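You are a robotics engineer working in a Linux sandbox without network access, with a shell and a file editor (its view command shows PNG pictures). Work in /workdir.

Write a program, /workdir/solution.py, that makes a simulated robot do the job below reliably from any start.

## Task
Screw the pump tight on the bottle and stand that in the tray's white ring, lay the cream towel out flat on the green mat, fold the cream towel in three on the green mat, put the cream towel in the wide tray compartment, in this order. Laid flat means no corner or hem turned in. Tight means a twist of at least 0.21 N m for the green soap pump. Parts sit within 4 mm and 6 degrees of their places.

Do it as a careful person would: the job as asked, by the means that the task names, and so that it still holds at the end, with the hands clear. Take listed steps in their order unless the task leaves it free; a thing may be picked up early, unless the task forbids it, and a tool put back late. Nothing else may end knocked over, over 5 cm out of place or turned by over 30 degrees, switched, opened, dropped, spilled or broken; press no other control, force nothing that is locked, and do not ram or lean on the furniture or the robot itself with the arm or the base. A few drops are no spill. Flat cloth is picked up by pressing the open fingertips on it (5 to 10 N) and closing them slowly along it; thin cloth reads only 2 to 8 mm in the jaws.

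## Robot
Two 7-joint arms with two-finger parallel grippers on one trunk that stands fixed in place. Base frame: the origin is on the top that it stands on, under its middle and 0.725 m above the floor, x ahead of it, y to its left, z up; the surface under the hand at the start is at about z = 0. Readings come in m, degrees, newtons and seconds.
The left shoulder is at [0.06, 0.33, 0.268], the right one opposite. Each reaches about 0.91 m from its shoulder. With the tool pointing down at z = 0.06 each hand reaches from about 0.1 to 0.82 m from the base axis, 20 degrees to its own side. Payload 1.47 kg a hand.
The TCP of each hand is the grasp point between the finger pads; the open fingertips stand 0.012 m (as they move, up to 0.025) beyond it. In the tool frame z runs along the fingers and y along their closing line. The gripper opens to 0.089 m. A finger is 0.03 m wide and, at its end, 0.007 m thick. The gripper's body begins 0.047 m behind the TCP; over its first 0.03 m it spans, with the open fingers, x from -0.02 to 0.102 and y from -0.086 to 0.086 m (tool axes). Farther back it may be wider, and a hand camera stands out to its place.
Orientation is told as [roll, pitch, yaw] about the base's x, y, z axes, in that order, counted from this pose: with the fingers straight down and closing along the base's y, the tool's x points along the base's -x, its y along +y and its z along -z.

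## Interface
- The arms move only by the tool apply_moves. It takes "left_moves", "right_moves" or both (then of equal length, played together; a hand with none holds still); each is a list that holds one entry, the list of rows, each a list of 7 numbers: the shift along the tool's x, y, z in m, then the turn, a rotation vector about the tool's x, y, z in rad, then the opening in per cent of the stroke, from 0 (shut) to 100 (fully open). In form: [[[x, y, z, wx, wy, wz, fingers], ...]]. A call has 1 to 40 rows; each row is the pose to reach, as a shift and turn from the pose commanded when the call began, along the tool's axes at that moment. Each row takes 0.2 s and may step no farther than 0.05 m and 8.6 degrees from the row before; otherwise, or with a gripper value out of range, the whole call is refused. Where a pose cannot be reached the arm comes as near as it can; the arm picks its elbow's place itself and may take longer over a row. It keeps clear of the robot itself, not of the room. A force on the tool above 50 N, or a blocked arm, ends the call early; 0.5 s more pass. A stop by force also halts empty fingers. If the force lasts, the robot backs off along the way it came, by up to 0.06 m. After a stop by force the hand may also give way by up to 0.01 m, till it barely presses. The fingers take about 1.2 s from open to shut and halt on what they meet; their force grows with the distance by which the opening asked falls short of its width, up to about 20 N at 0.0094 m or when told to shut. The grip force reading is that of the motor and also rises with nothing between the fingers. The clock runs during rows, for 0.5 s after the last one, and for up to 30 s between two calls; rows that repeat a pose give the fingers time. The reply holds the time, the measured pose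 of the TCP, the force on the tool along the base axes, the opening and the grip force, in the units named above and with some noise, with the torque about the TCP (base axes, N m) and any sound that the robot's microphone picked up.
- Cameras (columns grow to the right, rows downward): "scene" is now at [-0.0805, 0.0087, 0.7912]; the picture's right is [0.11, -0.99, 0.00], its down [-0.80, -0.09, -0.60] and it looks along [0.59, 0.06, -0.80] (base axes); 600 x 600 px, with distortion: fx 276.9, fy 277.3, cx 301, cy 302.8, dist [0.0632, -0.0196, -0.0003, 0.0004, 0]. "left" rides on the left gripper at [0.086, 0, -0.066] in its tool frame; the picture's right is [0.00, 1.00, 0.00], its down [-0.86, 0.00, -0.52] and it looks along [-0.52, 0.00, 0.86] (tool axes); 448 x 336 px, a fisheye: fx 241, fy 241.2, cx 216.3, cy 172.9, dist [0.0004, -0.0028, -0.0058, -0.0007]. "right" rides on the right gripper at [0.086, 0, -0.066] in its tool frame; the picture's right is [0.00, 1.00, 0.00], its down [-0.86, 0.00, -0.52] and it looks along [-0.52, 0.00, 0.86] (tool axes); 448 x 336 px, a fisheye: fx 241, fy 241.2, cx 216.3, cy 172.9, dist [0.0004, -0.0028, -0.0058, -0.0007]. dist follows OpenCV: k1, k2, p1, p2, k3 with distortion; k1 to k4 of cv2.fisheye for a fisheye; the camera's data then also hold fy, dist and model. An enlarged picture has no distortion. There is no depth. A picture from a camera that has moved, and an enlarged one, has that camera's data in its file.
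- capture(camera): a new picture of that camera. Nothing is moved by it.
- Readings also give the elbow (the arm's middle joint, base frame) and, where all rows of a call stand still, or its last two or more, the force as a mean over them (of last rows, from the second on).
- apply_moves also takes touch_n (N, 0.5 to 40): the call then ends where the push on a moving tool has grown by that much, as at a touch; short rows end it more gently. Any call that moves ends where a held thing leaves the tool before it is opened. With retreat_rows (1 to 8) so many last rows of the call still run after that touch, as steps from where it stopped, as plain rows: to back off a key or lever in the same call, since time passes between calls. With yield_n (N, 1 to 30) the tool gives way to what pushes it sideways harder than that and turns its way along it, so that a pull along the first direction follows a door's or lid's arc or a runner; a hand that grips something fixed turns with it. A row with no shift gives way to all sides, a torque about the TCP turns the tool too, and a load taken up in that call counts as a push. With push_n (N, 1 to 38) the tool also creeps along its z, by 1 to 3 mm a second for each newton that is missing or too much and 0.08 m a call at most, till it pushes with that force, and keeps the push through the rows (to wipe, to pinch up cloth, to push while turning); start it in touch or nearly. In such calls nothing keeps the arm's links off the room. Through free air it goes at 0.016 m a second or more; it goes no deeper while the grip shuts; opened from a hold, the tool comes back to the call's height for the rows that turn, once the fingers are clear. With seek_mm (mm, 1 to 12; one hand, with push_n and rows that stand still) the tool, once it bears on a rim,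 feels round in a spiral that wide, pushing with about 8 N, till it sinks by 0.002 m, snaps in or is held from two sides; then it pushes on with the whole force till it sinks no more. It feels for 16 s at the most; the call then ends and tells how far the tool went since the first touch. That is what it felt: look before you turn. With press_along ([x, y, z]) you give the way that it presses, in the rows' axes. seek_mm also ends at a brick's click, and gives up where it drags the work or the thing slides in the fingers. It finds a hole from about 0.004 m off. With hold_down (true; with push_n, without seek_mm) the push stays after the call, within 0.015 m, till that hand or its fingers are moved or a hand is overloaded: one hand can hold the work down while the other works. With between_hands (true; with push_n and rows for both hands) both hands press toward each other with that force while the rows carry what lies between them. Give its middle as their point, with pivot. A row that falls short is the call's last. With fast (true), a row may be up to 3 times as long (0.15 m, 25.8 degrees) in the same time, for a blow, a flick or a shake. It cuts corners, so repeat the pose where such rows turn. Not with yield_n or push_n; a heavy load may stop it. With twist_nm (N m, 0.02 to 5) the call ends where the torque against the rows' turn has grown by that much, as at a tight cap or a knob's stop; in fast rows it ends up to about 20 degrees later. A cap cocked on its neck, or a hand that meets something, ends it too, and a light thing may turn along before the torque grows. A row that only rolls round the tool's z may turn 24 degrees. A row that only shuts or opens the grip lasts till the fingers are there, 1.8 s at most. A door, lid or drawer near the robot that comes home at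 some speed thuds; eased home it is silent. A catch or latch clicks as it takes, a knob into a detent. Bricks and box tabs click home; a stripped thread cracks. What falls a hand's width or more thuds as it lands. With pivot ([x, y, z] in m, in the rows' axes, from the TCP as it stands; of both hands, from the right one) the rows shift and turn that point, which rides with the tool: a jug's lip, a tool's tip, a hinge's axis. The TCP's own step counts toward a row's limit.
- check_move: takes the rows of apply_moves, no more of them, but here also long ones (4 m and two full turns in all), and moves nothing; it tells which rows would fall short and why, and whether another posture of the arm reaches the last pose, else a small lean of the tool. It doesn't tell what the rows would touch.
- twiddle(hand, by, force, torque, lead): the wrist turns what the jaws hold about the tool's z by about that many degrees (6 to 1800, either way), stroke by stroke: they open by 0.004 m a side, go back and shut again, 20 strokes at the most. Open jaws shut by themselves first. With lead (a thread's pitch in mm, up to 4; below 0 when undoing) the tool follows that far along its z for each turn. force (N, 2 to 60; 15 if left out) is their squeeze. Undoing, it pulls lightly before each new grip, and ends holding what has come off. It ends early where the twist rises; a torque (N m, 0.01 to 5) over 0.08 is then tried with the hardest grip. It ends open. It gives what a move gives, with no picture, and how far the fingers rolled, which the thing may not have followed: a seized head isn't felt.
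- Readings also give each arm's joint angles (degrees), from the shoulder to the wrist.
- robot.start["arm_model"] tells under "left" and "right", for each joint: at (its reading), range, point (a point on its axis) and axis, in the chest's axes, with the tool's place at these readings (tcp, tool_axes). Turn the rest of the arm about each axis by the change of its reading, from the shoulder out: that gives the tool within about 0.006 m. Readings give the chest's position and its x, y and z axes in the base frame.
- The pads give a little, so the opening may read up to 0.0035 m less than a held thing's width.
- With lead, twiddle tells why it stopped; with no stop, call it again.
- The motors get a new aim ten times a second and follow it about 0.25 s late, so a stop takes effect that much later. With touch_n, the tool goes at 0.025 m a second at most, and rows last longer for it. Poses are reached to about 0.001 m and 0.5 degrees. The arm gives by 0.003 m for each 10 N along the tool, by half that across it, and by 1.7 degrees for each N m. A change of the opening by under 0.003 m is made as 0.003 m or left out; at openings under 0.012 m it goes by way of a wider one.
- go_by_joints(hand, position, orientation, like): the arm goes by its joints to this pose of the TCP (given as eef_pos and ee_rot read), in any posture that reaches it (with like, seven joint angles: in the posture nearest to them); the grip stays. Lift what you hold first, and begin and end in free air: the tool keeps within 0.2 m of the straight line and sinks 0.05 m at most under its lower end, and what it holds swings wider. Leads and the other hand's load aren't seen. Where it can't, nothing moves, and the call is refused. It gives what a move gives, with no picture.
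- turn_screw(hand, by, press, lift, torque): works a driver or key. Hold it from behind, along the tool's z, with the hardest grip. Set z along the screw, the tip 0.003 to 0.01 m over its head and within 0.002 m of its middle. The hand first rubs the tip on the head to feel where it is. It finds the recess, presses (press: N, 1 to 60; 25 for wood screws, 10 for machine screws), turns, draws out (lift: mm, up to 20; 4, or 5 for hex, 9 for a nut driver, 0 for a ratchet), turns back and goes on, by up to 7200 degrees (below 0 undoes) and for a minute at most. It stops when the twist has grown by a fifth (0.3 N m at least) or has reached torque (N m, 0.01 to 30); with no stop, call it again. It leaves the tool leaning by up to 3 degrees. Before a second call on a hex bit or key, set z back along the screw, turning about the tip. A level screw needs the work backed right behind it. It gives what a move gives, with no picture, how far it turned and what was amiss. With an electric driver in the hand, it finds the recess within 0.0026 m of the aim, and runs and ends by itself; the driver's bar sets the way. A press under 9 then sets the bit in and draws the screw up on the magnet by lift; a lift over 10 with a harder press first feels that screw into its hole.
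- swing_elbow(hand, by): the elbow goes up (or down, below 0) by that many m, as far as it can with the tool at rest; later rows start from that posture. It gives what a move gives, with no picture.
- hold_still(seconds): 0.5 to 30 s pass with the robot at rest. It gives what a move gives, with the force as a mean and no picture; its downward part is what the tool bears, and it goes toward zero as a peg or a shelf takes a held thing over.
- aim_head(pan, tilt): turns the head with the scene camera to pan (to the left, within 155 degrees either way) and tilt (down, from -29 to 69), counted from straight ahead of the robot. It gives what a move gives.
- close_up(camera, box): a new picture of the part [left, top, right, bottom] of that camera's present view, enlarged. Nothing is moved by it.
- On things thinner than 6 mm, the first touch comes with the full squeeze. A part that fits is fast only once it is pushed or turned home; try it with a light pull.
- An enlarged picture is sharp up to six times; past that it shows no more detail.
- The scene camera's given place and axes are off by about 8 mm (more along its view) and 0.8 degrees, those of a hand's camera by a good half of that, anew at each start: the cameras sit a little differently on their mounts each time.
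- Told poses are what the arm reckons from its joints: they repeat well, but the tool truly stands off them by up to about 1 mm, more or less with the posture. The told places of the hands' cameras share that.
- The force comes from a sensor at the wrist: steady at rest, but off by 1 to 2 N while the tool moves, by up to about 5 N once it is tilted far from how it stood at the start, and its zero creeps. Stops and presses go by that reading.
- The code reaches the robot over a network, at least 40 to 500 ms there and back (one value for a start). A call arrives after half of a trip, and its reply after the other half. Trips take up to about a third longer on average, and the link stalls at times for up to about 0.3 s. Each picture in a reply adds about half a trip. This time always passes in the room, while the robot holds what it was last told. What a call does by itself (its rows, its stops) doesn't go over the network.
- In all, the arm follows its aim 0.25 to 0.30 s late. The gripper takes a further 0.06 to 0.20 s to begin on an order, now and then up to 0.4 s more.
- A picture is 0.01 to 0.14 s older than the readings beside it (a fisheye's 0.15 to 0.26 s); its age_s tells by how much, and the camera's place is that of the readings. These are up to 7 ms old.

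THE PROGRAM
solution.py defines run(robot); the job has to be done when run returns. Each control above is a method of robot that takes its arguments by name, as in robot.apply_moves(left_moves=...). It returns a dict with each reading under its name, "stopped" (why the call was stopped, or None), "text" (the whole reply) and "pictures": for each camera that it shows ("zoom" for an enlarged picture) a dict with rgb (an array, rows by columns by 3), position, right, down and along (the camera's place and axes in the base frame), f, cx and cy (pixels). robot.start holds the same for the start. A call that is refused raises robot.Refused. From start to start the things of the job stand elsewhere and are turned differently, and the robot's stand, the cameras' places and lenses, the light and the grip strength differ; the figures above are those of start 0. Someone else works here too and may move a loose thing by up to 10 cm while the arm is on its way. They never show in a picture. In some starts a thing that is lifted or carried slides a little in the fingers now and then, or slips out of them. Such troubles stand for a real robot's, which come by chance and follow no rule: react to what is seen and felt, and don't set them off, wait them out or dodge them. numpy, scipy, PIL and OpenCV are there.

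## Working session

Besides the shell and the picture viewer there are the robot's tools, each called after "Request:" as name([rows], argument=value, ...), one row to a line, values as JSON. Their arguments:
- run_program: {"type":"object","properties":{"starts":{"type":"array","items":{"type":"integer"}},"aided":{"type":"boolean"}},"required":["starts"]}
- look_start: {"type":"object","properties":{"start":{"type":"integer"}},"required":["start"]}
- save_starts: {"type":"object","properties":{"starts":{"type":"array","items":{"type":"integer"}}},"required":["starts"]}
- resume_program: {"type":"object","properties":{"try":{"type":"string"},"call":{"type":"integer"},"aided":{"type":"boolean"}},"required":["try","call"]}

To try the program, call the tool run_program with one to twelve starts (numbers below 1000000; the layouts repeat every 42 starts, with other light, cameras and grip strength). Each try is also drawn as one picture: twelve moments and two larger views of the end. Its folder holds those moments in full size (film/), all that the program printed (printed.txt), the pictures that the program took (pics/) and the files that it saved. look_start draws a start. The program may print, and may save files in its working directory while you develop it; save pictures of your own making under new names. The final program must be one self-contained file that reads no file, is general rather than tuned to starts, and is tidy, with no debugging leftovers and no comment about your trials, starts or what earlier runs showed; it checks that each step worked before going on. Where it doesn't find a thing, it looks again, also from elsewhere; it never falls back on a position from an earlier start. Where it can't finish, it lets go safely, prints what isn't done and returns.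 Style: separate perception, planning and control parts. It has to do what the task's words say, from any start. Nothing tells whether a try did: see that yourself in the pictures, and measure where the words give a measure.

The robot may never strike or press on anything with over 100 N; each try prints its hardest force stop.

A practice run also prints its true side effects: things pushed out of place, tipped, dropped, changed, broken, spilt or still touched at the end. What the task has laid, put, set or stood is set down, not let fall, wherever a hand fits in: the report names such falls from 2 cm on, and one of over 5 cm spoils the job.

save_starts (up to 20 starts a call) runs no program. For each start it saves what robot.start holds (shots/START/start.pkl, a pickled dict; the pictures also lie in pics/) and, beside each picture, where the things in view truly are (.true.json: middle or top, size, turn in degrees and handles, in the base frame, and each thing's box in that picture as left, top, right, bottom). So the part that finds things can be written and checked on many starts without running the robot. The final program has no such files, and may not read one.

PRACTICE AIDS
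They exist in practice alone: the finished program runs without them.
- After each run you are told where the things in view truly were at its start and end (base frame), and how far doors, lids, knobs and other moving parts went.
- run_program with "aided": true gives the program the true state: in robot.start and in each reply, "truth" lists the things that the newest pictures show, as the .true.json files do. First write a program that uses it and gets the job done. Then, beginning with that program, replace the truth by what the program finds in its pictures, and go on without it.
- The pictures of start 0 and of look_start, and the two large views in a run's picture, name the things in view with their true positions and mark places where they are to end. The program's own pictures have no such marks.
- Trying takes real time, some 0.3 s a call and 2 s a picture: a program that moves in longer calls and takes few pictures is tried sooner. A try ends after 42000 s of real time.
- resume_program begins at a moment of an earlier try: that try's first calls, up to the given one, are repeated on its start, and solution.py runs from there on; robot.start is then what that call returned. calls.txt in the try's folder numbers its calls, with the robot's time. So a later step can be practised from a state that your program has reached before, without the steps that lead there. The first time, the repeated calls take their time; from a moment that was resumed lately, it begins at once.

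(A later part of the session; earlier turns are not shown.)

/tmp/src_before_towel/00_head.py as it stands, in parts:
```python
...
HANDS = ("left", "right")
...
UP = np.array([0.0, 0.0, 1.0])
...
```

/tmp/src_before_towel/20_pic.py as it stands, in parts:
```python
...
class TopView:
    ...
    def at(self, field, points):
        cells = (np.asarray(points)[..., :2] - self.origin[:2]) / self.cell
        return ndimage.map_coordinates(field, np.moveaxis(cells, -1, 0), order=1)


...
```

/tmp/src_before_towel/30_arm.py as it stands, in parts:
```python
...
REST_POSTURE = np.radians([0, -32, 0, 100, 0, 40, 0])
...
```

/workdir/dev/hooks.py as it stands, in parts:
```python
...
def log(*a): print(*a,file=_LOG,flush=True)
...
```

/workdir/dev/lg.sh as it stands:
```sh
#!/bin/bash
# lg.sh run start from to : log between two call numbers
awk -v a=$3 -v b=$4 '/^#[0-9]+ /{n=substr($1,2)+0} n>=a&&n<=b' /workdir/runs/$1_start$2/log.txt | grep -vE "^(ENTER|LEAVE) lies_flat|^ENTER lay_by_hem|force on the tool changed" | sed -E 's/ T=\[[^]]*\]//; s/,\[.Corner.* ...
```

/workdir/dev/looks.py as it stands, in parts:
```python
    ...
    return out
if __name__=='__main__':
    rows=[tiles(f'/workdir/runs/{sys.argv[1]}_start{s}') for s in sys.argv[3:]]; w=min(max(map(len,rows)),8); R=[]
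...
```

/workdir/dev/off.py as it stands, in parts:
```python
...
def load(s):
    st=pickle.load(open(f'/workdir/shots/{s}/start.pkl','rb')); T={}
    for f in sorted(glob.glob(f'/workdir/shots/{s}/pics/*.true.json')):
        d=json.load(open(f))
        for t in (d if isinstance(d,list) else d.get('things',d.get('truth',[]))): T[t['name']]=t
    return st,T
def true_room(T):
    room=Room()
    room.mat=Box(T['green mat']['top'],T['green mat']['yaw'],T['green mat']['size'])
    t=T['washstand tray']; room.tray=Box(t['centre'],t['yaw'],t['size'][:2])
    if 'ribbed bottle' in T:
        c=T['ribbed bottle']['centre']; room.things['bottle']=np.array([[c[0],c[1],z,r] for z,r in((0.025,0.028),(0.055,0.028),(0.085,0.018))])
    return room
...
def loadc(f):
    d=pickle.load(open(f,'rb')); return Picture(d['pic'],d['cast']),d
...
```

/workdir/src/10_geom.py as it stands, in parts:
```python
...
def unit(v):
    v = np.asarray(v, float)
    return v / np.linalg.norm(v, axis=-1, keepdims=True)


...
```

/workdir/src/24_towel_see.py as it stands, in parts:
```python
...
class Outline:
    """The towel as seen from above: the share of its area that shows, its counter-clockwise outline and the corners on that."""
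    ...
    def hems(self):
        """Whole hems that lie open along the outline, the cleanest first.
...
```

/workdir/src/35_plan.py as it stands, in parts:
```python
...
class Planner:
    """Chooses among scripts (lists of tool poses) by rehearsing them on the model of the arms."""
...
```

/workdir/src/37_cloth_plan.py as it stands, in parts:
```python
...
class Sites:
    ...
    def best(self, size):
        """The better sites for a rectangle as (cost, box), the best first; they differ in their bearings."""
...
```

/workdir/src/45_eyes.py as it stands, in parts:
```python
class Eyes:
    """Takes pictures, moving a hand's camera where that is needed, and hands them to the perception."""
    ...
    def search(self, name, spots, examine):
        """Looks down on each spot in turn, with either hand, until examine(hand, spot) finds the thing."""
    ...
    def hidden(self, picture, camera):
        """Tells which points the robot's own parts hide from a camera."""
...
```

```bash
cd /workdir && dev/lg.sh 022 71 213 219 300; dev/lg.sh 022 53 214 220 300; echo; grep -h -A1 "push_n': 8" runs/022_start*/log.txt | grep -E "^#" | sed -E 's/ T=\[[^]]*\]//; s/,.press_along.: \[[^]]*\]//' | grep push_n | awk '{print $NF}' | cut -d/ -f1 | sort | uniq -c; grep -c "left the tool" runs/022_start*/log.txt
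```

```text
#213 check_move every row is in reach
CHECK True {'left': [-2.0, -1.0, 4.0, 0.0, -3.0, -1.0, 2.0], 'right': [-2.0, 0.0, 2.0, -0.0, -0.0, 0.0, 0.0]}
#214 apply  t=527.9 l [0.5733,0.0118,0.0554] r=[-0.1,-0.2,-1.5] F=[-0.5,-0.3,0.6] g=0.0394/0.0
#214 apply  t=527.9 r [0.2215,0.0213,0.0556] r=[0.1,0.1,178.3] F=[0.3,-0.1,0.2] g=0.0394/0.0
#215 apply {'touch_n': 3} t=530.6 l [0.574,0.0106,0.029] r=[-0.1,-0.3,-1.5] F=[-0.6,0.5,2.5] g=0.0394/0.5
#216 apply {'touch_n': 3} t=533.1 r [0.2218,0.0215,0.0357] r=[0.0,0.1,178.3] F=[0.4,0.1,0.2] g=0.0394/0.0
#217 apply {'push_n': 8} t=536.4 l [0.575,0.0099,0.0285] r=[-0.4,-0.6,-1.6] F=[-0.3,-0.2,7.7] g=0.0044/28.2
#218 apply {'push_n': 8} t=547.9 r [0.2223,0.023,0.0281] r=[-0.1,0.1,178.4] F=[0.1,-0.5,8.2] g=0.0/1.7
#219 apply  t=549.2 l [0.5733,0.0109,0.0313] r=[-0.2,-0.3,-1.6] F=[0.0,-0.1,1.3] g=0.0044/28.2
#219 apply  t=549.2 r [0.2212,0.0213,0.0323] r=[0.1,-0.1,178.4] F=[0.4,0.2,0.2] g=0.0/0.1
RAISE lay_by_hem Mishap('the fingers closed on nothing')
ENTER free_hands ()
#214 check_move every row is in reach
CHECK True {'left': [2.0, -0.0, -2.0, 0.0, -0.0, -0.0, 0.0], 'right': [1.0, 0.0, -1.0, -0.0, -0.0, -0.0, -0.0]}
#215 apply  t=489.3 l [0.4409,0.1953,0.0548] r=[0.1,0.2,90.6] F=[-0.2,-0.1,-0.4] g=0.0401/0.1
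#215 apply  t=489.3 r [0.4447,-0.172,0.0552] r=[0.0,0.3,-89.9] F=[0.0,-0.3,0.4] g=0.0394/0.1
#216 apply {'touch_n': 3} t=491.9 l [0.4415,0.1945,0.0283] r=[0.0,0.3,90.6] F=[0.2,-0.1,1.7] g=0.0401/0.5
#217 apply {'touch_n': 3} t=494.2 r [0.4449,-0.1718,0.035] r=[0.0,0.3,-89.9] F=[0.1,-0.6,0.3] g=0.0394/0.0
#218 apply {'push_n': 8} t=497.3 l [0.4444,0.1941,0.0282] r=[-0.2,0.5,90.6] F=[1.5,-0.6,8.3] g=0.0044/23.2
#219 apply {'push_n': 8} t=499.8 r [0.4442,-0.172,0.0315] r=[0.0,0.3,-89.9] F=[0.1,-0.6,0.3] g=0.0/18.7
#220 apply  t=500.9 l [0.4406,0.1941,0.0312] r=[0.3,0.4,90.6] F=[0.2,0.0,-0.1] g=0.0044/22.7
#220 apply  t=500.9 r [0.4442,-0.1719,0.0394] r=[0.0,0.3,-89.9] F=[-0.1,-0.7,0.6] g=0.0/18.6
RAISE lay_by_hem Mishap('the fingers closed on nothing')
ENTER free_hands ()

      2 g=0.0
      1 g=0.0037
      1 g=0.0039
      2 g=0.0041
      8 g=0.0043
     21 g=0.0044
     16 g=0.0047
     16 g=0.0048
      5 g=0.0051
      1 g=0.0052
      5 g=0.0053
      2 g=0.0055
      2 g=0.0059
      3 g=0.0061
      1 g=0.0062
      1 g=0.0063
      2 g=0.0064
      2 g=0.0065
      1 g=0.0066
      1 g=0.0067
      4 g=0.0068
      1 g=0.007
      2 g=0.0071
      1 g=0.0073
      1 g=0.0074
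      2 g=0.0075
      2 g=0.0076
      5 g=0.0077
      1 g=0.0079
      1 g=0.0081
      3 g=0.0082
      2 g=0.0084
      1 g=0.0086
      2 g=0.0088
      1 g=0.0096
      1 g=0.0097
      1 g=0.0101
      1 g=0.0113
      1 g=0.0115
      3 g=0.0121
      1 g=0.0132
      1 g=0.0137
      1 g=0.0376
      1 g=0.0408
      2 g=0.0425
      1 g=0.0428
      1 g=0.0429
      1 g=0.056
      1 g=0.0561
      1 g=0.0563
runs/022_start42/log.txt:1
runs/022_start43/log.txt:2
runs/022_start44/log.txt:0
runs/022_start46/log.txt:1
runs/022_start47/log.txt:2
runs/022_start53/log.txt:0
runs/022_start54/log.txt:0
runs/022_start55/log.txt:0
runs/022_start59/log.txt:1
runs/022_start64/log.txt:1
runs/022_start71/log.txt:1
runs/022_start78/log.txt:0
```

```bash
cd /workdir && cat src/20_pic.py src/21_scene.py | head -230; ls runs | sed 's/_start.*//' | uniq -c | tail -12; for r in 017 018 019 020 021; do echo $r $(ls runs/${r}_*/c*.pkl 2>/dev/null | wc -l); done
```

```text
# ---------------------------------------------------------------- perception: pictures

# Hues of the surfaces under neutral light, as log(red / green) and log(blue / green).
MAT, TABLE, TRAY, TOWEL, WHITE, PUMP, OTHER_HUE = range(7)
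HUES = np.array([(-0.42, -0.22), (-0.20, 0.16), (0.155, -0.345), (0.03, -0.125), (0.0, 0.01), (-1.0, -0.9)])


def hue_of(rgb):
    level = np.log(np.asarray(rgb, np.float32) + 3.0)
    return np.stack([level[..., 0] - level[..., 1], level[..., 2] - level[..., 1]], -1)


def colour_cast(pictures):
    """The shift of hue that the light and a camera add, judged from the mat, the table and the tray."""
    pixels = np.concatenate([cv2.blur(p.rgb, (5, 5))[::3, ::3].reshape(-1, 3) for p in pictures])
    hues = hue_of(pixels[pixels.max(-1) > 35])
    counts = np.histogram2d(*hues.T, bins=200, range=[[-1.005, 0.995]] * 2)[0]
    density = np.sqrt(ndimage.gaussian_filter(counts, 2.5))
    shifts = np.stack(np.indices((57, 57)), -1).reshape(-1, 2) * 0.01 - 0.28
    mat, table, tray = (ndimage.map_coordinates(density, ((shifts + HUES[k] + 1) * 100).T, order=1) for k in (MAT, TABLE, TRAY))
    return shifts[np.argmax(np.sqrt(mat * table) + 0.3 * tray)]


class Picture:
    """A picture with its camera."""

    def __init__(self, data, cast=(0.0, 0.0)):
        self.data, self.cast = data, np.asarray(cast, np.float32)
        self.rgb, self.f = data["rgb"], data["f"]
        self.position = np.asarray(data["position"], float)
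        self.axes = np.array([data["right"], data["down"], data["along"]], float).T
        self.focal = np.array([data["f"], data.get("fy", data["f"])])
        self.middle = np.array([data["cx"], data["cy"]])
        self.dist, self.fisheye = data.get("dist"), data.get("model") == "fisheye"

    def placed(self, position, axes):
        place = {"position": position, "right": axes[:, 0], "down": axes[:, 1], "along": axes[:, 2]}
        return Picture({**self.data, **place}, self.cast)

    def carried(self, change, shift):
        """The same camera after a rigid motion."""
        return self.placed(change @ self.position + shift, change @ self.axes)

    def project(self, points):
        x, y, z = np.moveaxis((np.asarray(points, float) - self.position) @ self.axes, -1, 0)
        k = self.dist
        if self.fisheye:
            radius = np.hypot(x, y) + 1e-12
            angle = np.arctan2(radius, z)
            square = np.minimum(angle, 1.3) ** 2
            scale = angle * (1 + square * (k[0] + square * (k[1] + square * (k[2] + square * k[3])))) / radius
            u, v = x * scale, y * scale
        else:
            u, v = x / np.maximum(z, 1e-3), y / np.maximum(z, 1e-3)
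            if k is not None:
                square = np.minimum(u * u + v * v, 2.5)
                scale = 1 + square * (k[0] + square * (k[1] + square * k[4]))
                u, v = (u * scale + 2 * k[2] * u * v + k[3] * (square + 2 * u * u),
                        v * scale + 2 * k[3] * u * v + k[2] * (square + 2 * v * v))
        return np.stack([u, v], -1) * self.focal + self.middle

    def sample(self, points, image=None):
        """Values seen at a grid of points; zero where they are out of view."""
        uv = np.clip(self.project(points), -1e4, 1e4).astype(np.float32)
        image = self.rgb.astype(np.float32) if image is None else image
        return cv2.remap(image, uv[..., 0], uv[..., 1], cv2.INTER_LINEAR)

    def hues(self, colours):
        return hue_of(colours) - self.cast

    def surfaces(self, colours):
        """Which surface each colour belongs to."""
        hues = self.hues(colours)
        distance = np.linalg.norm(hues[..., None, :] - HUES, axis=-1)
        kind = np.where((distance.min(-1) < 0.16) & (colours.max(-1) > 24), distance.argmin(-1), OTHER_HUE)
        return np.where((hues[..., 0] < -0.62) & (hues[..., 1] < -0.55) & (colours[..., 1] > 18), PUMP, kind)


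class TopView:
    """A picture laid on a level plane: rows run along x, columns along y."""

    def __init__(self, picture, centre, radius, cell, height=0.0):
        self.picture, self.cell = picture, cell
        ticks = np.arange(-round(radius / cell), round(radius / cell) + 1) * cell
        self.origin = np.array([centre[0] + ticks[0], centre[1] + ticks[0], height])
        self.points = self.place(np.stack(np.indices((len(ticks), len(ticks))), -1))
        self.colours = picture.sample(self.points, cv2.GaussianBlur(picture.rgb.astype(np.float32), (0, 0), 0.8))
        self.kind = picture.surfaces(self.colours)

    def place(self, cells):
        cells = np.asarray(cells, float)
        return self.origin + np.concatenate([cells * self.cell, 0 * cells[..., :1]], -1)

    def at(self, field, points):
        cells = (np.asarray(points)[..., :2] - self.origin[:2]) / self.cell
        return ndimage.map_coordinates(field, np.moveaxis(cells, -1, 0), order=1)


def behind_balls(eye, points, balls):
    """Which points have one of the balls (x, y, z, radius) between them and the eye."""
    sight, hidden = unit(points - eye).astype(np.float32), np.zeros(points.shape[:-1], bool)
    for ball in balls:
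        offset = ball[:3] - eye
        hidden |= sight @ offset.astype(np.float32) > np.sqrt(max(offset @ offset - ball[3] ** 2, 0.0))
    return hidden


# ---------------------------------------------------------------- perception: the mat, the tray and the cameras

MAT_SIZE = np.array([0.5, 0.4])
TRAY_SIZE = np.array([0.26, 0.32])
TRAY_HEIGHT = 0.02
TRAY_FLOOR = 0.005
MOUNT_ERROR = {"scene": (0.008, 0.014), "left": (0.0045, 0.008), "right": (0.0045, 0.008)}
ARM_ERROR = (0.0005, 0.001)


def find_rectangle(pictures, size, height, inside, outside):
    """The rectangle that best parts one surface from those around it, and the share of it that was seen."""
    cell, votes = 0.005, 0.0
    for picture in pictures:
        view = TopView(picture, [0.35, 0.0], 0.8, cell, height)
        votes = votes + np.float32(view.kind == inside) - np.float32(np.isin(view.kind, outside))
    votes = np.clip(votes, -1, 1).astype(np.float32)
    offsets = np.stack(np.indices((141, 141)), -1) * cell - 0.35
    found = []
    for yaw in range(0, 180, 3):
        depth = Box([0, 0], yaw, size).distance(offsets)
        shape = np.float32(depth < 0) - np.float32((depth >= 0) & (depth < 0.03))
        score = cv2.filter2D(votes, -1, shape, borderType=cv2.BORDER_CONSTANT)
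        found.append((score.max(), yaw, np.unravel_index(score.argmax(), score.shape)))
    _, yaw, peak = max(found)
    box = Box(view.place(peak), yaw, size)
    return box, float(np.mean(votes[box.distance(view.points) < 0]))


def sides(box):
    """Middle, outward normal and length of each side."""
    return [(box.centre + sign * normal * depth / 2, sign * normal, length) for sign in (1, -1)
            for normal, depth, length in ((box.along, *box.size), (box.across, *box.size[::-1]))]


def edge_points(picture, middle, normal, length, reach, inside, outside):
    """Points along a side, within `reach` of it, where one surface gives way to another."""
    along = np.linspace(-0.5, 0.5, 31)[:, None, None] * (length - 0.035) * np.cross(UP, normal)
    across = np.linspace(-1, 1, 61)[:, None] * (reach + 0.008) * normal
    grid = middle + along + across
    colours = sum(picture.sample(grid + np.cross(UP, normal) * shift) for shift in (-0.003, 0, 0.003)) / 3
    kind, span, points = picture.surfaces(colours), int(round(30 * 0.008 / (reach + 0.008))), []
    for row, kinds, line in zip(colours, kind, grid):
        fit = np.cumsum(kinds == inside) - np.cumsum(np.isin(kinds, outside))
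        k = int(np.mean(np.flatnonzero(fit == fit.max())))
        if not span <= k < len(row) - span:
            continue
        before, after = slice(k - span, k - span // 2), slice(k + span // 2 + 1, k + span + 1)
        if np.all(kinds[before] == inside) and np.all(np.isin(kinds[after], outside)):
            a, b = row[before].mean(0), row[after].mean(0)
            share = (row[k - span:k + span + 1] - b) @ (a - b) / ((a - b) @ (a - b))
            points.append(line[k - span] + (line[1] - line[0]) * (share.sum() - 0.5))
    return np.array(points).reshape(-1, 3)


def corrected(picture, mount, error):
    """The picture with its camera shifted and turned by an error that is given in the mount's axes."""
    change = Rotation.from_rotvec(mount @ error[3:]).as_matrix()
    return picture.placed(picture.position + mount @ error[:3], change @ picture.axes)


def calibrate(shots, mat):
    """Fits the mat's place and each camera's mounting error to the mat's edges in (camera, mount, picture) shots."""
    cameras = list(MOUNT_ERROR)
    spread = np.concatenate([[0.05, 0.05, 5.0]] + [np.repeat(MOUNT_ERROR[c], 3) for c in cameras]
                            + [np.repeat(ARM_ERROR, 3)] * len(shots))

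    def unpack(x):
        x = x * spread
        errors = x[3:].reshape(-1, 6)
        placed = [corrected(picture, mount, errors[cameras.index(camera)] + errors[3 + i])
                  for i, (camera, mount, picture) in enumerate(shots)]
        return Box(mat.centre[:2] + x[:2], mat.yaw + x[2], mat.size), dict(zip(cameras, errors)), placed

    def misses(x, rays):
        box, _, placed = unpack(x)
        out = [x]
        for picture, seen in zip(placed, rays):
            for (middle, normal, _), ray in zip(sides(box), seen):
                plane = unit(np.cross(middle - picture.position, np.cross(UP, normal)))
                miss = ray @ picture.axes.T @ plane / 0.0012
                out.append(miss / (1 + miss ** 2 / 4) ** 0.35)
        return np.concatenate(out)

    x = np.zeros(len(spread))
    for reach in (0.035, 0.012, 0.006):
        box, _, placed = unpack(x)
        rays = [[unit(edge_points(p, *side, reach, MAT, [TABLE]) - p.position) @ p.axes for side in sides(box)]
                for p in placed]
        x = optimize.least_squares(misses, x, args=(rays,), max_nfev=12).x
    return unpack(x)[:2]


def refine_tray(pictures, tray):
    """Fits the tray to its outline, which is the top of a wall seen from within and the foot of one seen from outside."""
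    for reach in (0.016, 0.006):
        rows, misses = [np.diag([0.02, 0.02, 0.002])], [np.zeros(3)]
        for picture, (middle, normal, length) in itertools.product(pictures, sides(tray)):
            height = 0.0 if (picture.position - middle) @ normal > 0 else TRAY_HEIGHT
            points = edge_points(picture, middle + UP * height, normal, length - 0.02, reach, TRAY, [MAT, TABLE])
            lever = np.cross(points - tray.centre, normal)[:, 2]
            rows.append(np.column_stack([np.tile(normal[:2], (len(points), 1)), lever]))
            misses.append((points - middle) @ normal)
        rows, misses = np.vstack(rows), np.concatenate(misses)
        step = optimize.least_squares(lambda x: rows @ x - misses, np.zeros(3), loss="soft_l1", f_scale=0.001).x
        tray = Box(tray.centre[:2] + step[:2], tray.yaw + np.degrees(step[2]), tray.size)
    return tray


      6 011
      5 012
      1 013
      1 014
      1 015
      1 016
      6 017
     12 018
      1 019
     12 020
     12 021
     12 022
017 138
018 980
019 0
020 166
021 293
```

```bash
cd /workdir && cat > /tmp/m1.py <<'E'
exec(open('/workdir/dev/off.py').read())
import re
out=[];heaps=[]
for f in sorted(glob.glob('/workdir/runs/0[12]*/c*.pkl')):
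    D=pickle.load(open(f,'rb'))
    if D['camera']!='scene': continue
    t=D['truth'].get('cream towel')
    if not t or 'joints' not in D: continue
    rest=all(np.abs(D['joints'][h]-REST_POSTURE).max()<0.4 for h in HANDS)
    if not rest: continue
    if 0.38<t['lies_open']<0.62 and t['top_z']<0.06: out.append((f,t['lies_open']))
    elif t['lies_open']<0.38 and t['top_z']>0.03: heaps.append((f,t['lies_open']))
print(len(out),out); print(len(heaps),heaps)
pickle.dump((out,heaps),open('/tmp/mlist.pkl','wb'))
E
python3 /tmp/m1.py | sed 's#/workdir/runs/##g' | cut -c1-3000
```

```text
Traceback (most recent call last):
  File "/tmp/m1.py", line 6, in <module>
    if D['camera']!='scene': continue
       ~^^^^^^^^^^
KeyError: 'camera'
```

```bash
cd /workdir && sed -i "s/D\['camera'\]!='scene'/not isinstance(D,dict) or D.get('camera')!='scene'/" /tmp/m1.py && python3 /tmp/m1.py | sed 's#/workdir/runs/##g; s/_start/:/g; s/.pkl//g' | cut -c1-3000
```

```text
40 [('020:0/c062', 0.59), ('020:0/c092', 0.5), ('020:11/c035', 0.43), ('020:11/c063', 0.58), ('020:11/c133', 0.61), ('020:12/c036', 0.48), ('020:12/c087', 0.49), ('020:12/c099', 0.5), ('020:12/c125', 0.4), ('020:13/c033', 0.51), ('020:13/c105', 0.59), ('020:13/c125', 0.59), ('020:16/c057', 0.4), ('020:16/c085', 0.52), ('020:17/c040', 0.59), ('020:17/c075', 0.51), ('020:17/c107', 0.43), ('020:2/c039', 0.44), ('020:2/c149', 0.44), ('020:28/c037', 0.43), ('020:28/c051', 0.43), ('020:28/c083', 0.5), ('020:29/c139', 0.59), ('020:3/c042', 0.49), ('020:3/c174', 0.5), ('022:42/c173', 0.55), ('022:43/c164', 0.51), ('022:44/c162', 0.51), ('022:46/c142', 0.57), ('022:47/c150', 0.49), ('022:47/c193', 0.44), ('022:47/c238', 0.58), ('022:53/c153', 0.48), ('022:54/c198', 0.53), ('022:55/c180', 0.4), ('022:55/c204', 0.46), ('022:59/c163',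 0.53), ('022:64/c149', 0.53), ('022:71/c142', 0.57), ('022:78/c149', 0.5)]
52 [('020:0/c007', 0.32), ('020:0/c031', 0.2), ('020:1/c007', 0.31), ('020:1/c016', 0.31), ('020:1/c025', 0.31), ('020:1/c034', 0.31), ('020:1/c043', 0.31), ('020:1/c052', 0.31), ('020:1/c061', 0.31), ('020:1/c070', 0.31), ('020:1/c079', 0.31), ('020:1/c088', 0.31), ('020:1/c097', 0.31), ('020:1/c106', 0.31), ('020:1/c115', 0.31), ('020:1/c124', 0.31), ('020:11/c007', 0.31), ('020:11/c155', 0.32), ('020:11/c171', 0.32), ('020:12/c008', 0.3), ('020:12/c058', 0.22), ('020:13/c005', 0.32), ('020:13/c141', 0.35), ('020:16/c005', 0.32), ('020:16/c033', 0.37), ('020:17/c005', 0.33), ('020:2/c007', 0.32), ('020:28/c004', 0.31), ('020:29/c005', 0.32), ('020:29/c022', 0.37), ('020:29/c162', 0.26), ('020:29/c178', 0.34), ('020:3/c007', 0.32), ('020:3/c191', 0.32), ('022:42/c133', 0.32), ('022:42/c148', 0.2), ('022:42/c149', 0.2), ('022:43/c120', 0.31), ('022:43/c136', 0.25), ('022:43/c137', 0.25), ('022:44/c134', 0.32), ('022:46/c117', 0.31), ('022:46/c252', 0.34), ('022:46/c253', 0.34), ('022:47/c124', 0.33), ('022:53/c129', 0.31), ('022:54/c172', 0.3), ('022:55/c156', 0.32), ('022:59/c138', 0.33), ('022:64/c124', 0.32), ('022:71/c117', 0.32), ('022:78/c123', 0.32)]
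```

```bash
cd /workdir && cat > /tmp/m2.py <<'E'
exec(open('/workdir/dev/off.py').read())
Ms,heaps=pickle.load(open('/tmp/mlist.pkl','rb'))
def outl(f):
    p,D=loadc(f); room=true_room(D['truth']); st,_=load(0)
    class E: pass
    e=E(); e.rig=E(); e.rig.joints=lambda:D['joints']; e.planner=Planner(st,room)
    return Outline(p,room.mat.centre,Eyes.hidden(e,p,'scene')),D
def seam(o,start,end):
    light=np.log(o.view.colours.mean(-1)+3)
    fine=ndimage.gaussian_filter(light,1.0)
    inner=ndimage.binary_erosion(o.mask&~o.unseen,iterations=4).astype(np.float32)
    t=np.linspace(0.3,0.75,40)[:,None]; side=np.cross(UP,unit(end-start)); best=(0,None)
    for a,b in itertools.product(np.arange(-0.03,0.031,0.002),np.arange(-0.05,0.051,0.004)):
        line=start+(end-start)*t+side*(a*4*t*(1-t)+b*t*t)
        w=o.view.at(inner,line)>0.5
        dip=np.minimum(o.view.at(fine,line+side*0.005),o.view.at(fine,line-side*0.005))-o.view.at(fine,line)
        s=np.clip(dip,-0.02,0.04)[w].sum()/max(w.sum(),20)
        if s>best[0]: best=(s,line)
    return best
if __name__=='__main__':
  ims=[]
  for f,_ in Ms:
    o,D=outl(f); hems=o.hems()
    if not hems: continue
    im=np.clip(o.view.colours*170/np.percentile(o.view.colours,97),0,255).astype(np.uint8)[:,:,::-1].copy()
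    px=lambda P:tuple(int(round(v)) for v in((np.asarray(P)[:2]-o.view.origin[:2])/o.view.cell)[::-1])
    ext={c:np.linalg.norm(o.points-c.point,axis=1).max() for c in o.corners}
    for h in hems:
        inner,outer=sorted(h.corners,key=ext.get); far=o.points[np.linalg.norm(o.points-outer.point,axis=1).argmax()]
        s,line=seam(o,inner.point,far)
        cv2.putText(im,f'{s*1000:.0f}',px(inner.point),0,0.7,(0,0,255),2)
        if line is not None:
            for q in line[::4]: cv2.circle(im,px(q),1,(255,0,0),-1)
    c=px(o.points.mean(0)); r=190; im=cv2.copyMakeBorder(im,r,r,r,r,cv2.BORDER_CONSTANT)[c[1]:c[1]+2*r,c[0]:c[0]+2*r].copy()
    cv2.putText(im,f.split('start')[1][:-4],(3,14),0,0.5,(0,255,255),1); ims.append(cv2.resize(im,(320,320),interpolation=cv2.INTER_AREA))
  ims+=[np.zeros_like(ims[0])]*(-len(ims)%6)
  cv2.imwrite('/tmp/m2.png',np.vstack([np.hstack(ims[i:i+6]) for i in range(0,len(ims),6)]))
E
python3 /tmp/m2.py
```

```text
(no output)
```

View /tmp/m2.png

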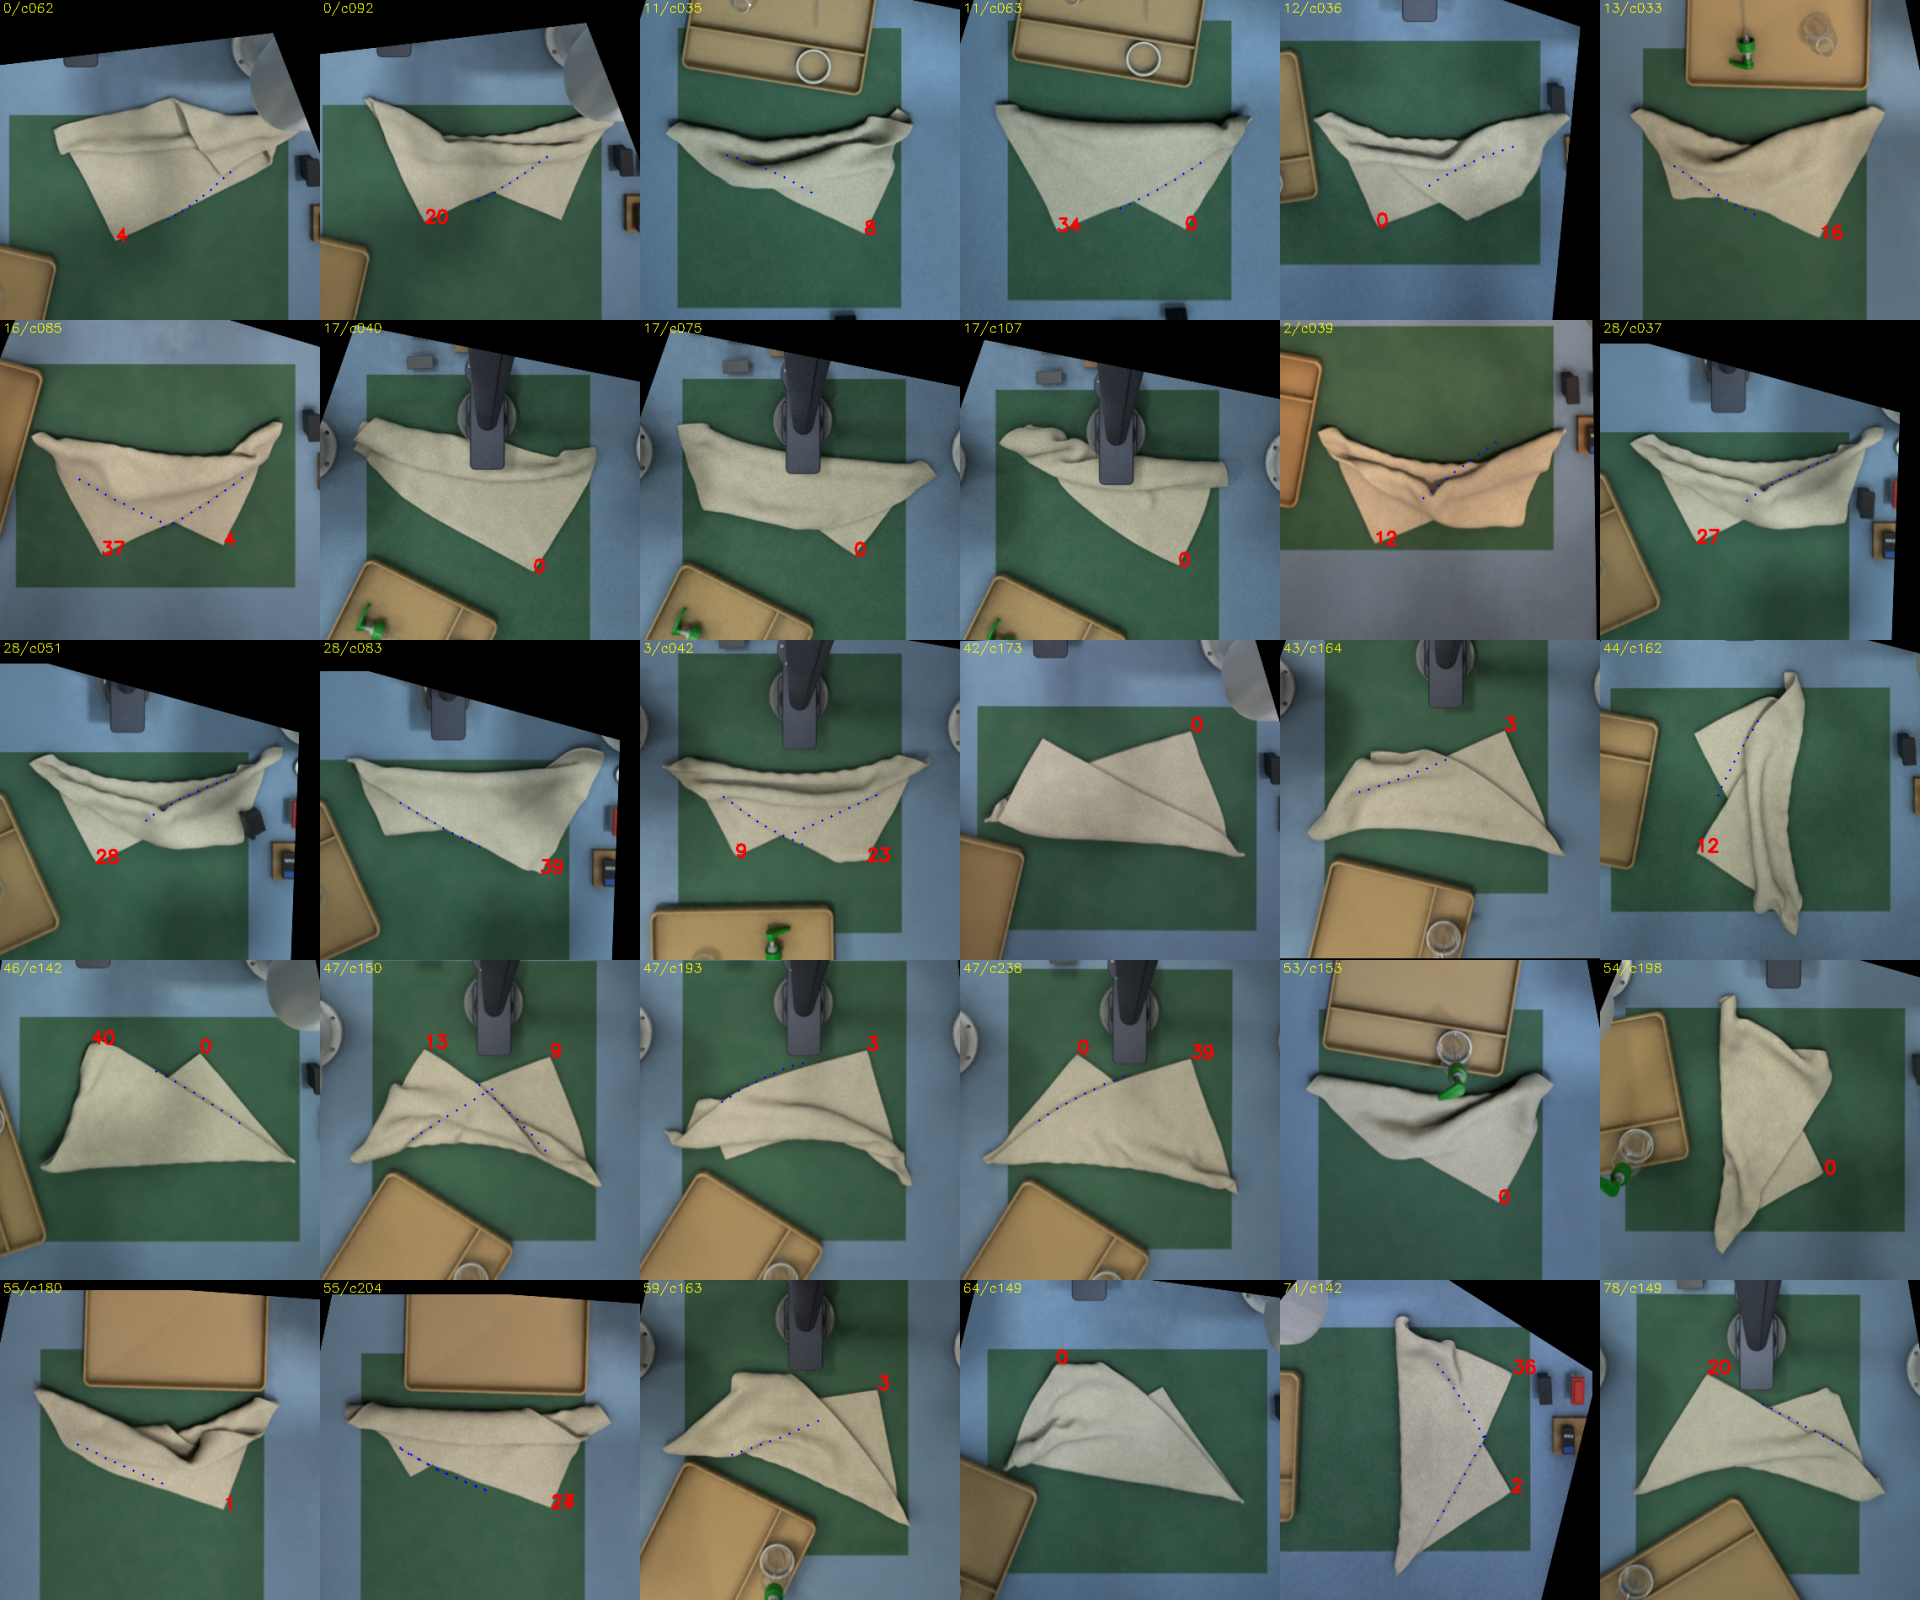

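```bash
cd /workdir && for s in 42 44 46 54 64 71 43 47 59 78 53 55; do python3 - $s <<'E'
import re,sys
s=sys.argv[1]; L=open(f'/workdir/runs/022_start{s}/log.txt').read().split('\n')
prev=None; buf=[]
for l in L:
    if l.startswith('LOOK'):
        a=float(re.search(r'area=([\d.]+)',l)[1])
        if prev and 0.38<prev<0.62 and buf and len([b for b in buf if b.startswith('LAY')])==1 and not any('diagonal' in b for b in buf):
            print(s,prev,'->',a); 
            for b in buf:
                if b.startswith('TAKE'): print('   ',b[:b.index('merit')])
                elif b.startswith(('LAY','LEAVE stretch')): print('   ',b)
            print('    gaps',[re.search(r'g=([\d.]+)',b)[1] for b in buf if "'touch_n': 3" in b][-2:],[re.search(r'F=(\[.*?\])',b)[1] for b in buf if "'touch_n': 3" in b][-2:])
        prev=a; buf=[]
    else: buf.append(l)
E
done
```

```text
42 0.58 -> 0.96
    TAKE {'left': ([0.435, 0.321], -121, 0, 0, 0.071), 'right': ([0.254, 0.232], -68, 90, 0, 0.04)} 
    LAY Box([0.3434 0.1385],344.8,[0.257 0.418]) 22>-15 span 0.229 onward 75
    LEAVE stretch 0.2123
    gaps ['0.0033', '0.0044'] ['[-1.9,1.0,-0.3]', '[1.7,-0.9,-0.2]']
44 0.5 -> 0.93
    TAKE {'left': ([0.596, 0.09], 195, 180, 0, 0.071), 'right': ([0.466, -0.046], 140, 270, 0, 0.04)} 
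    LAY Box([0.3857 0.0138],90.2,[0.257 0.418]) 50>90 span 0.229 onward 0
    LEAVE stretch 0.2083
    gaps ['0.0047', '0.0047'] ['[0.3,-1.4,-0.3]', '[0.1,1.3,-0.2]']
46 0.58 -> 0.97
    TAKE {'left': ([0.43, 0.337], -113, 0, 0, 0.071), 'right': ([0.278, 0.182], -49, 270, 0, 0.04)} 
    LAY Box([0.3688 0.136 ],360.0,[0.257 0.418]) 41>0 span 0.229 onward 90
    LEAVE stretch 0.2199
    gaps ['0.0032', '0.0048'] ['[-2.3,0.3,-0.6]', '[1.9,-0.5,-1.0]']
54 0.53 -> 0.65
    TAKE {'left': ([0.417, 0.042], -143, 270, 0, 0.04), 'right': ([0.54, -0.102], 168, 0, 0, 0.071)} 
    LAY Box([0.3342 0.0015],449.9,[0.257 0.418]) 127>90 span 0.229 onward -0
    LEAVE stretch 0.2111
    gaps ['0.0047', '0.0065'] ['[-0.1,-2.1,-0.6]', '[0.9,1.9,-0.3]']
64 0.54 -> 0.78
    TAKE {'left': ([0.444, 0.259], -123, 0, 0, 0.071), 'right': ([0.284, 0.122], -55, 270, 0, 0.04)} 
    LAY Box([0.3847 0.0607],90.0,[0.257 0.418]) 35>90 span 0.229 onward -180
    LEAVE stretch 0.2234
    gaps ['0.0028', '0.004'] ['[-1.0,-1.1,-1.3]', '[-0.6,2.1,0.3]']
71 0.57 -> 0.67
    TAKE {'left': ([0.464, 0.004], -145, 270, 0, 0.04), 'right': ([0.596, -0.158], 158, 0, 0, 0.071)} 
    LAY Box([ 0.385  -0.0636],90.1,[0.257 0.418]) 125>90 span 0.229 onward 0
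    LEAVE stretch 0.2159
    gaps ['0.0044', '0.0061'] ['[-0.3,-3.1,0.5]', '[0.8,3.1,-0.3]']
43 0.52 -> 0.73
    TAKE {'left': ([0.343, 0.191], -126, 0, 0, 0.071), 'right': ([0.164, 0.089], -65, 270, 0, 0.04)} 
    LAY Box([ 0.2133 -0.0155],360.0,[0.257 0.418]) 25>-0 span 0.229 onward 90
    LEAVE stretch 0.1989
    gaps ['0.0033', '0.0044'] ['[-3.2,-0.2,-0.2]', '[3.6,-0.6,0.5]']
47 0.51 -> 0.52
    TAKE {'left': ([0.311, 0.169], -137, 0, 0, 0.071), 'right': ([0.127, 0.083], -70, 270, 0, 0.04)} 
    LAY Box([ 0.1828 -0.0148],353.8,[0.257 0.418]) 20>-6 span 0.229 onward 84
    LEAVE stretch 0.2088
    gaps ['0.0039', '0.0043'] ['[-2.0,0.9,-0.1]', '[2.1,-0.3,0.0]']
47 0.45 -> 0.53
    TAKE {'left': ([0.304, 0.175], -153, 0, 0, 0.071), 'right': ([0.114, 0.093], -73, 270, 0, 0.04)} 
    LAY Box([ 0.1828 -0.0148],353.8,[0.257 0.418]) 17>-6 span 0.229 onward 84
    LEAVE stretch 0.2086
    gaps ['0.0047', '0.0043'] ['[-2.4,0.5,0.1]', '[2.9,-0.3,0.0]']
59 0.53 -> 0.81
    TAKE {'left': ([0.157, 0.105], -78, 270, 0, 0.04), 'right': ([0.355, 0.164], -137, 0, 0, 0.071)} 
    LAY Box([0.1834 0.0003],165.1,[0.257 0.418]) 192>165 span 0.229 onward 75
    LEAVE stretch 0.2197
    gaps ['0.0043', '0.0036'] ['[1.9,-0.8,0.1]', '[-1.5,0.3,-0.1]']
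78 0.53 -> 0.96
    TAKE {'left': ([0.101, -0.073], 59, 90, 0, 0.04), 'right': ([0.268, -0.194], 127, 0, 0, 0.071)} 
    LAY Box([0.2491 0.0982],119.8,[0.257 0.418]) 149>120 span 0.229 onward -150
    LEAVE stretch 0.2249
    gaps ['0.0043', '0.0094'] ['[0.8,-1.3,-0.4]', '[-1.3,1.5,0.6]']
53 0.49 -> 0.96
    TAKE {'left': ([0.406, 0.197], -114, 270, 0, 0.04), 'right': ([0.581, 0.118], -114, 270, 0, 0.04)} 
    LAY Box([0.529  0.0151],179.9,[0.257 0.418]) 156>180 span 0.229 onward 90
    LEAVE stretch 0.2036
    gaps ['0.0071', '0.0044'] ['[1.4,-0.4,-1.2]', '[-1.2,0.1,0.2]']
55 0.45 -> 0.82
    TAKE {'left': ([0.387, 0.226], -125, 90, 0, 0.04), 'right': ([0.507, 0.141], -125, 270, 0, 0.04)} 
    LAY Box([ 0.5594 -0.0071],449.9,[0.257 0.418]) 145>90 span 0.229 onward -0
    LEAVE stretch 0.1583
    gaps ['0.0044', '0.0044'] ['[-0.1,-1.3,-0.4]', '[0.1,1.4,0.1]']
```

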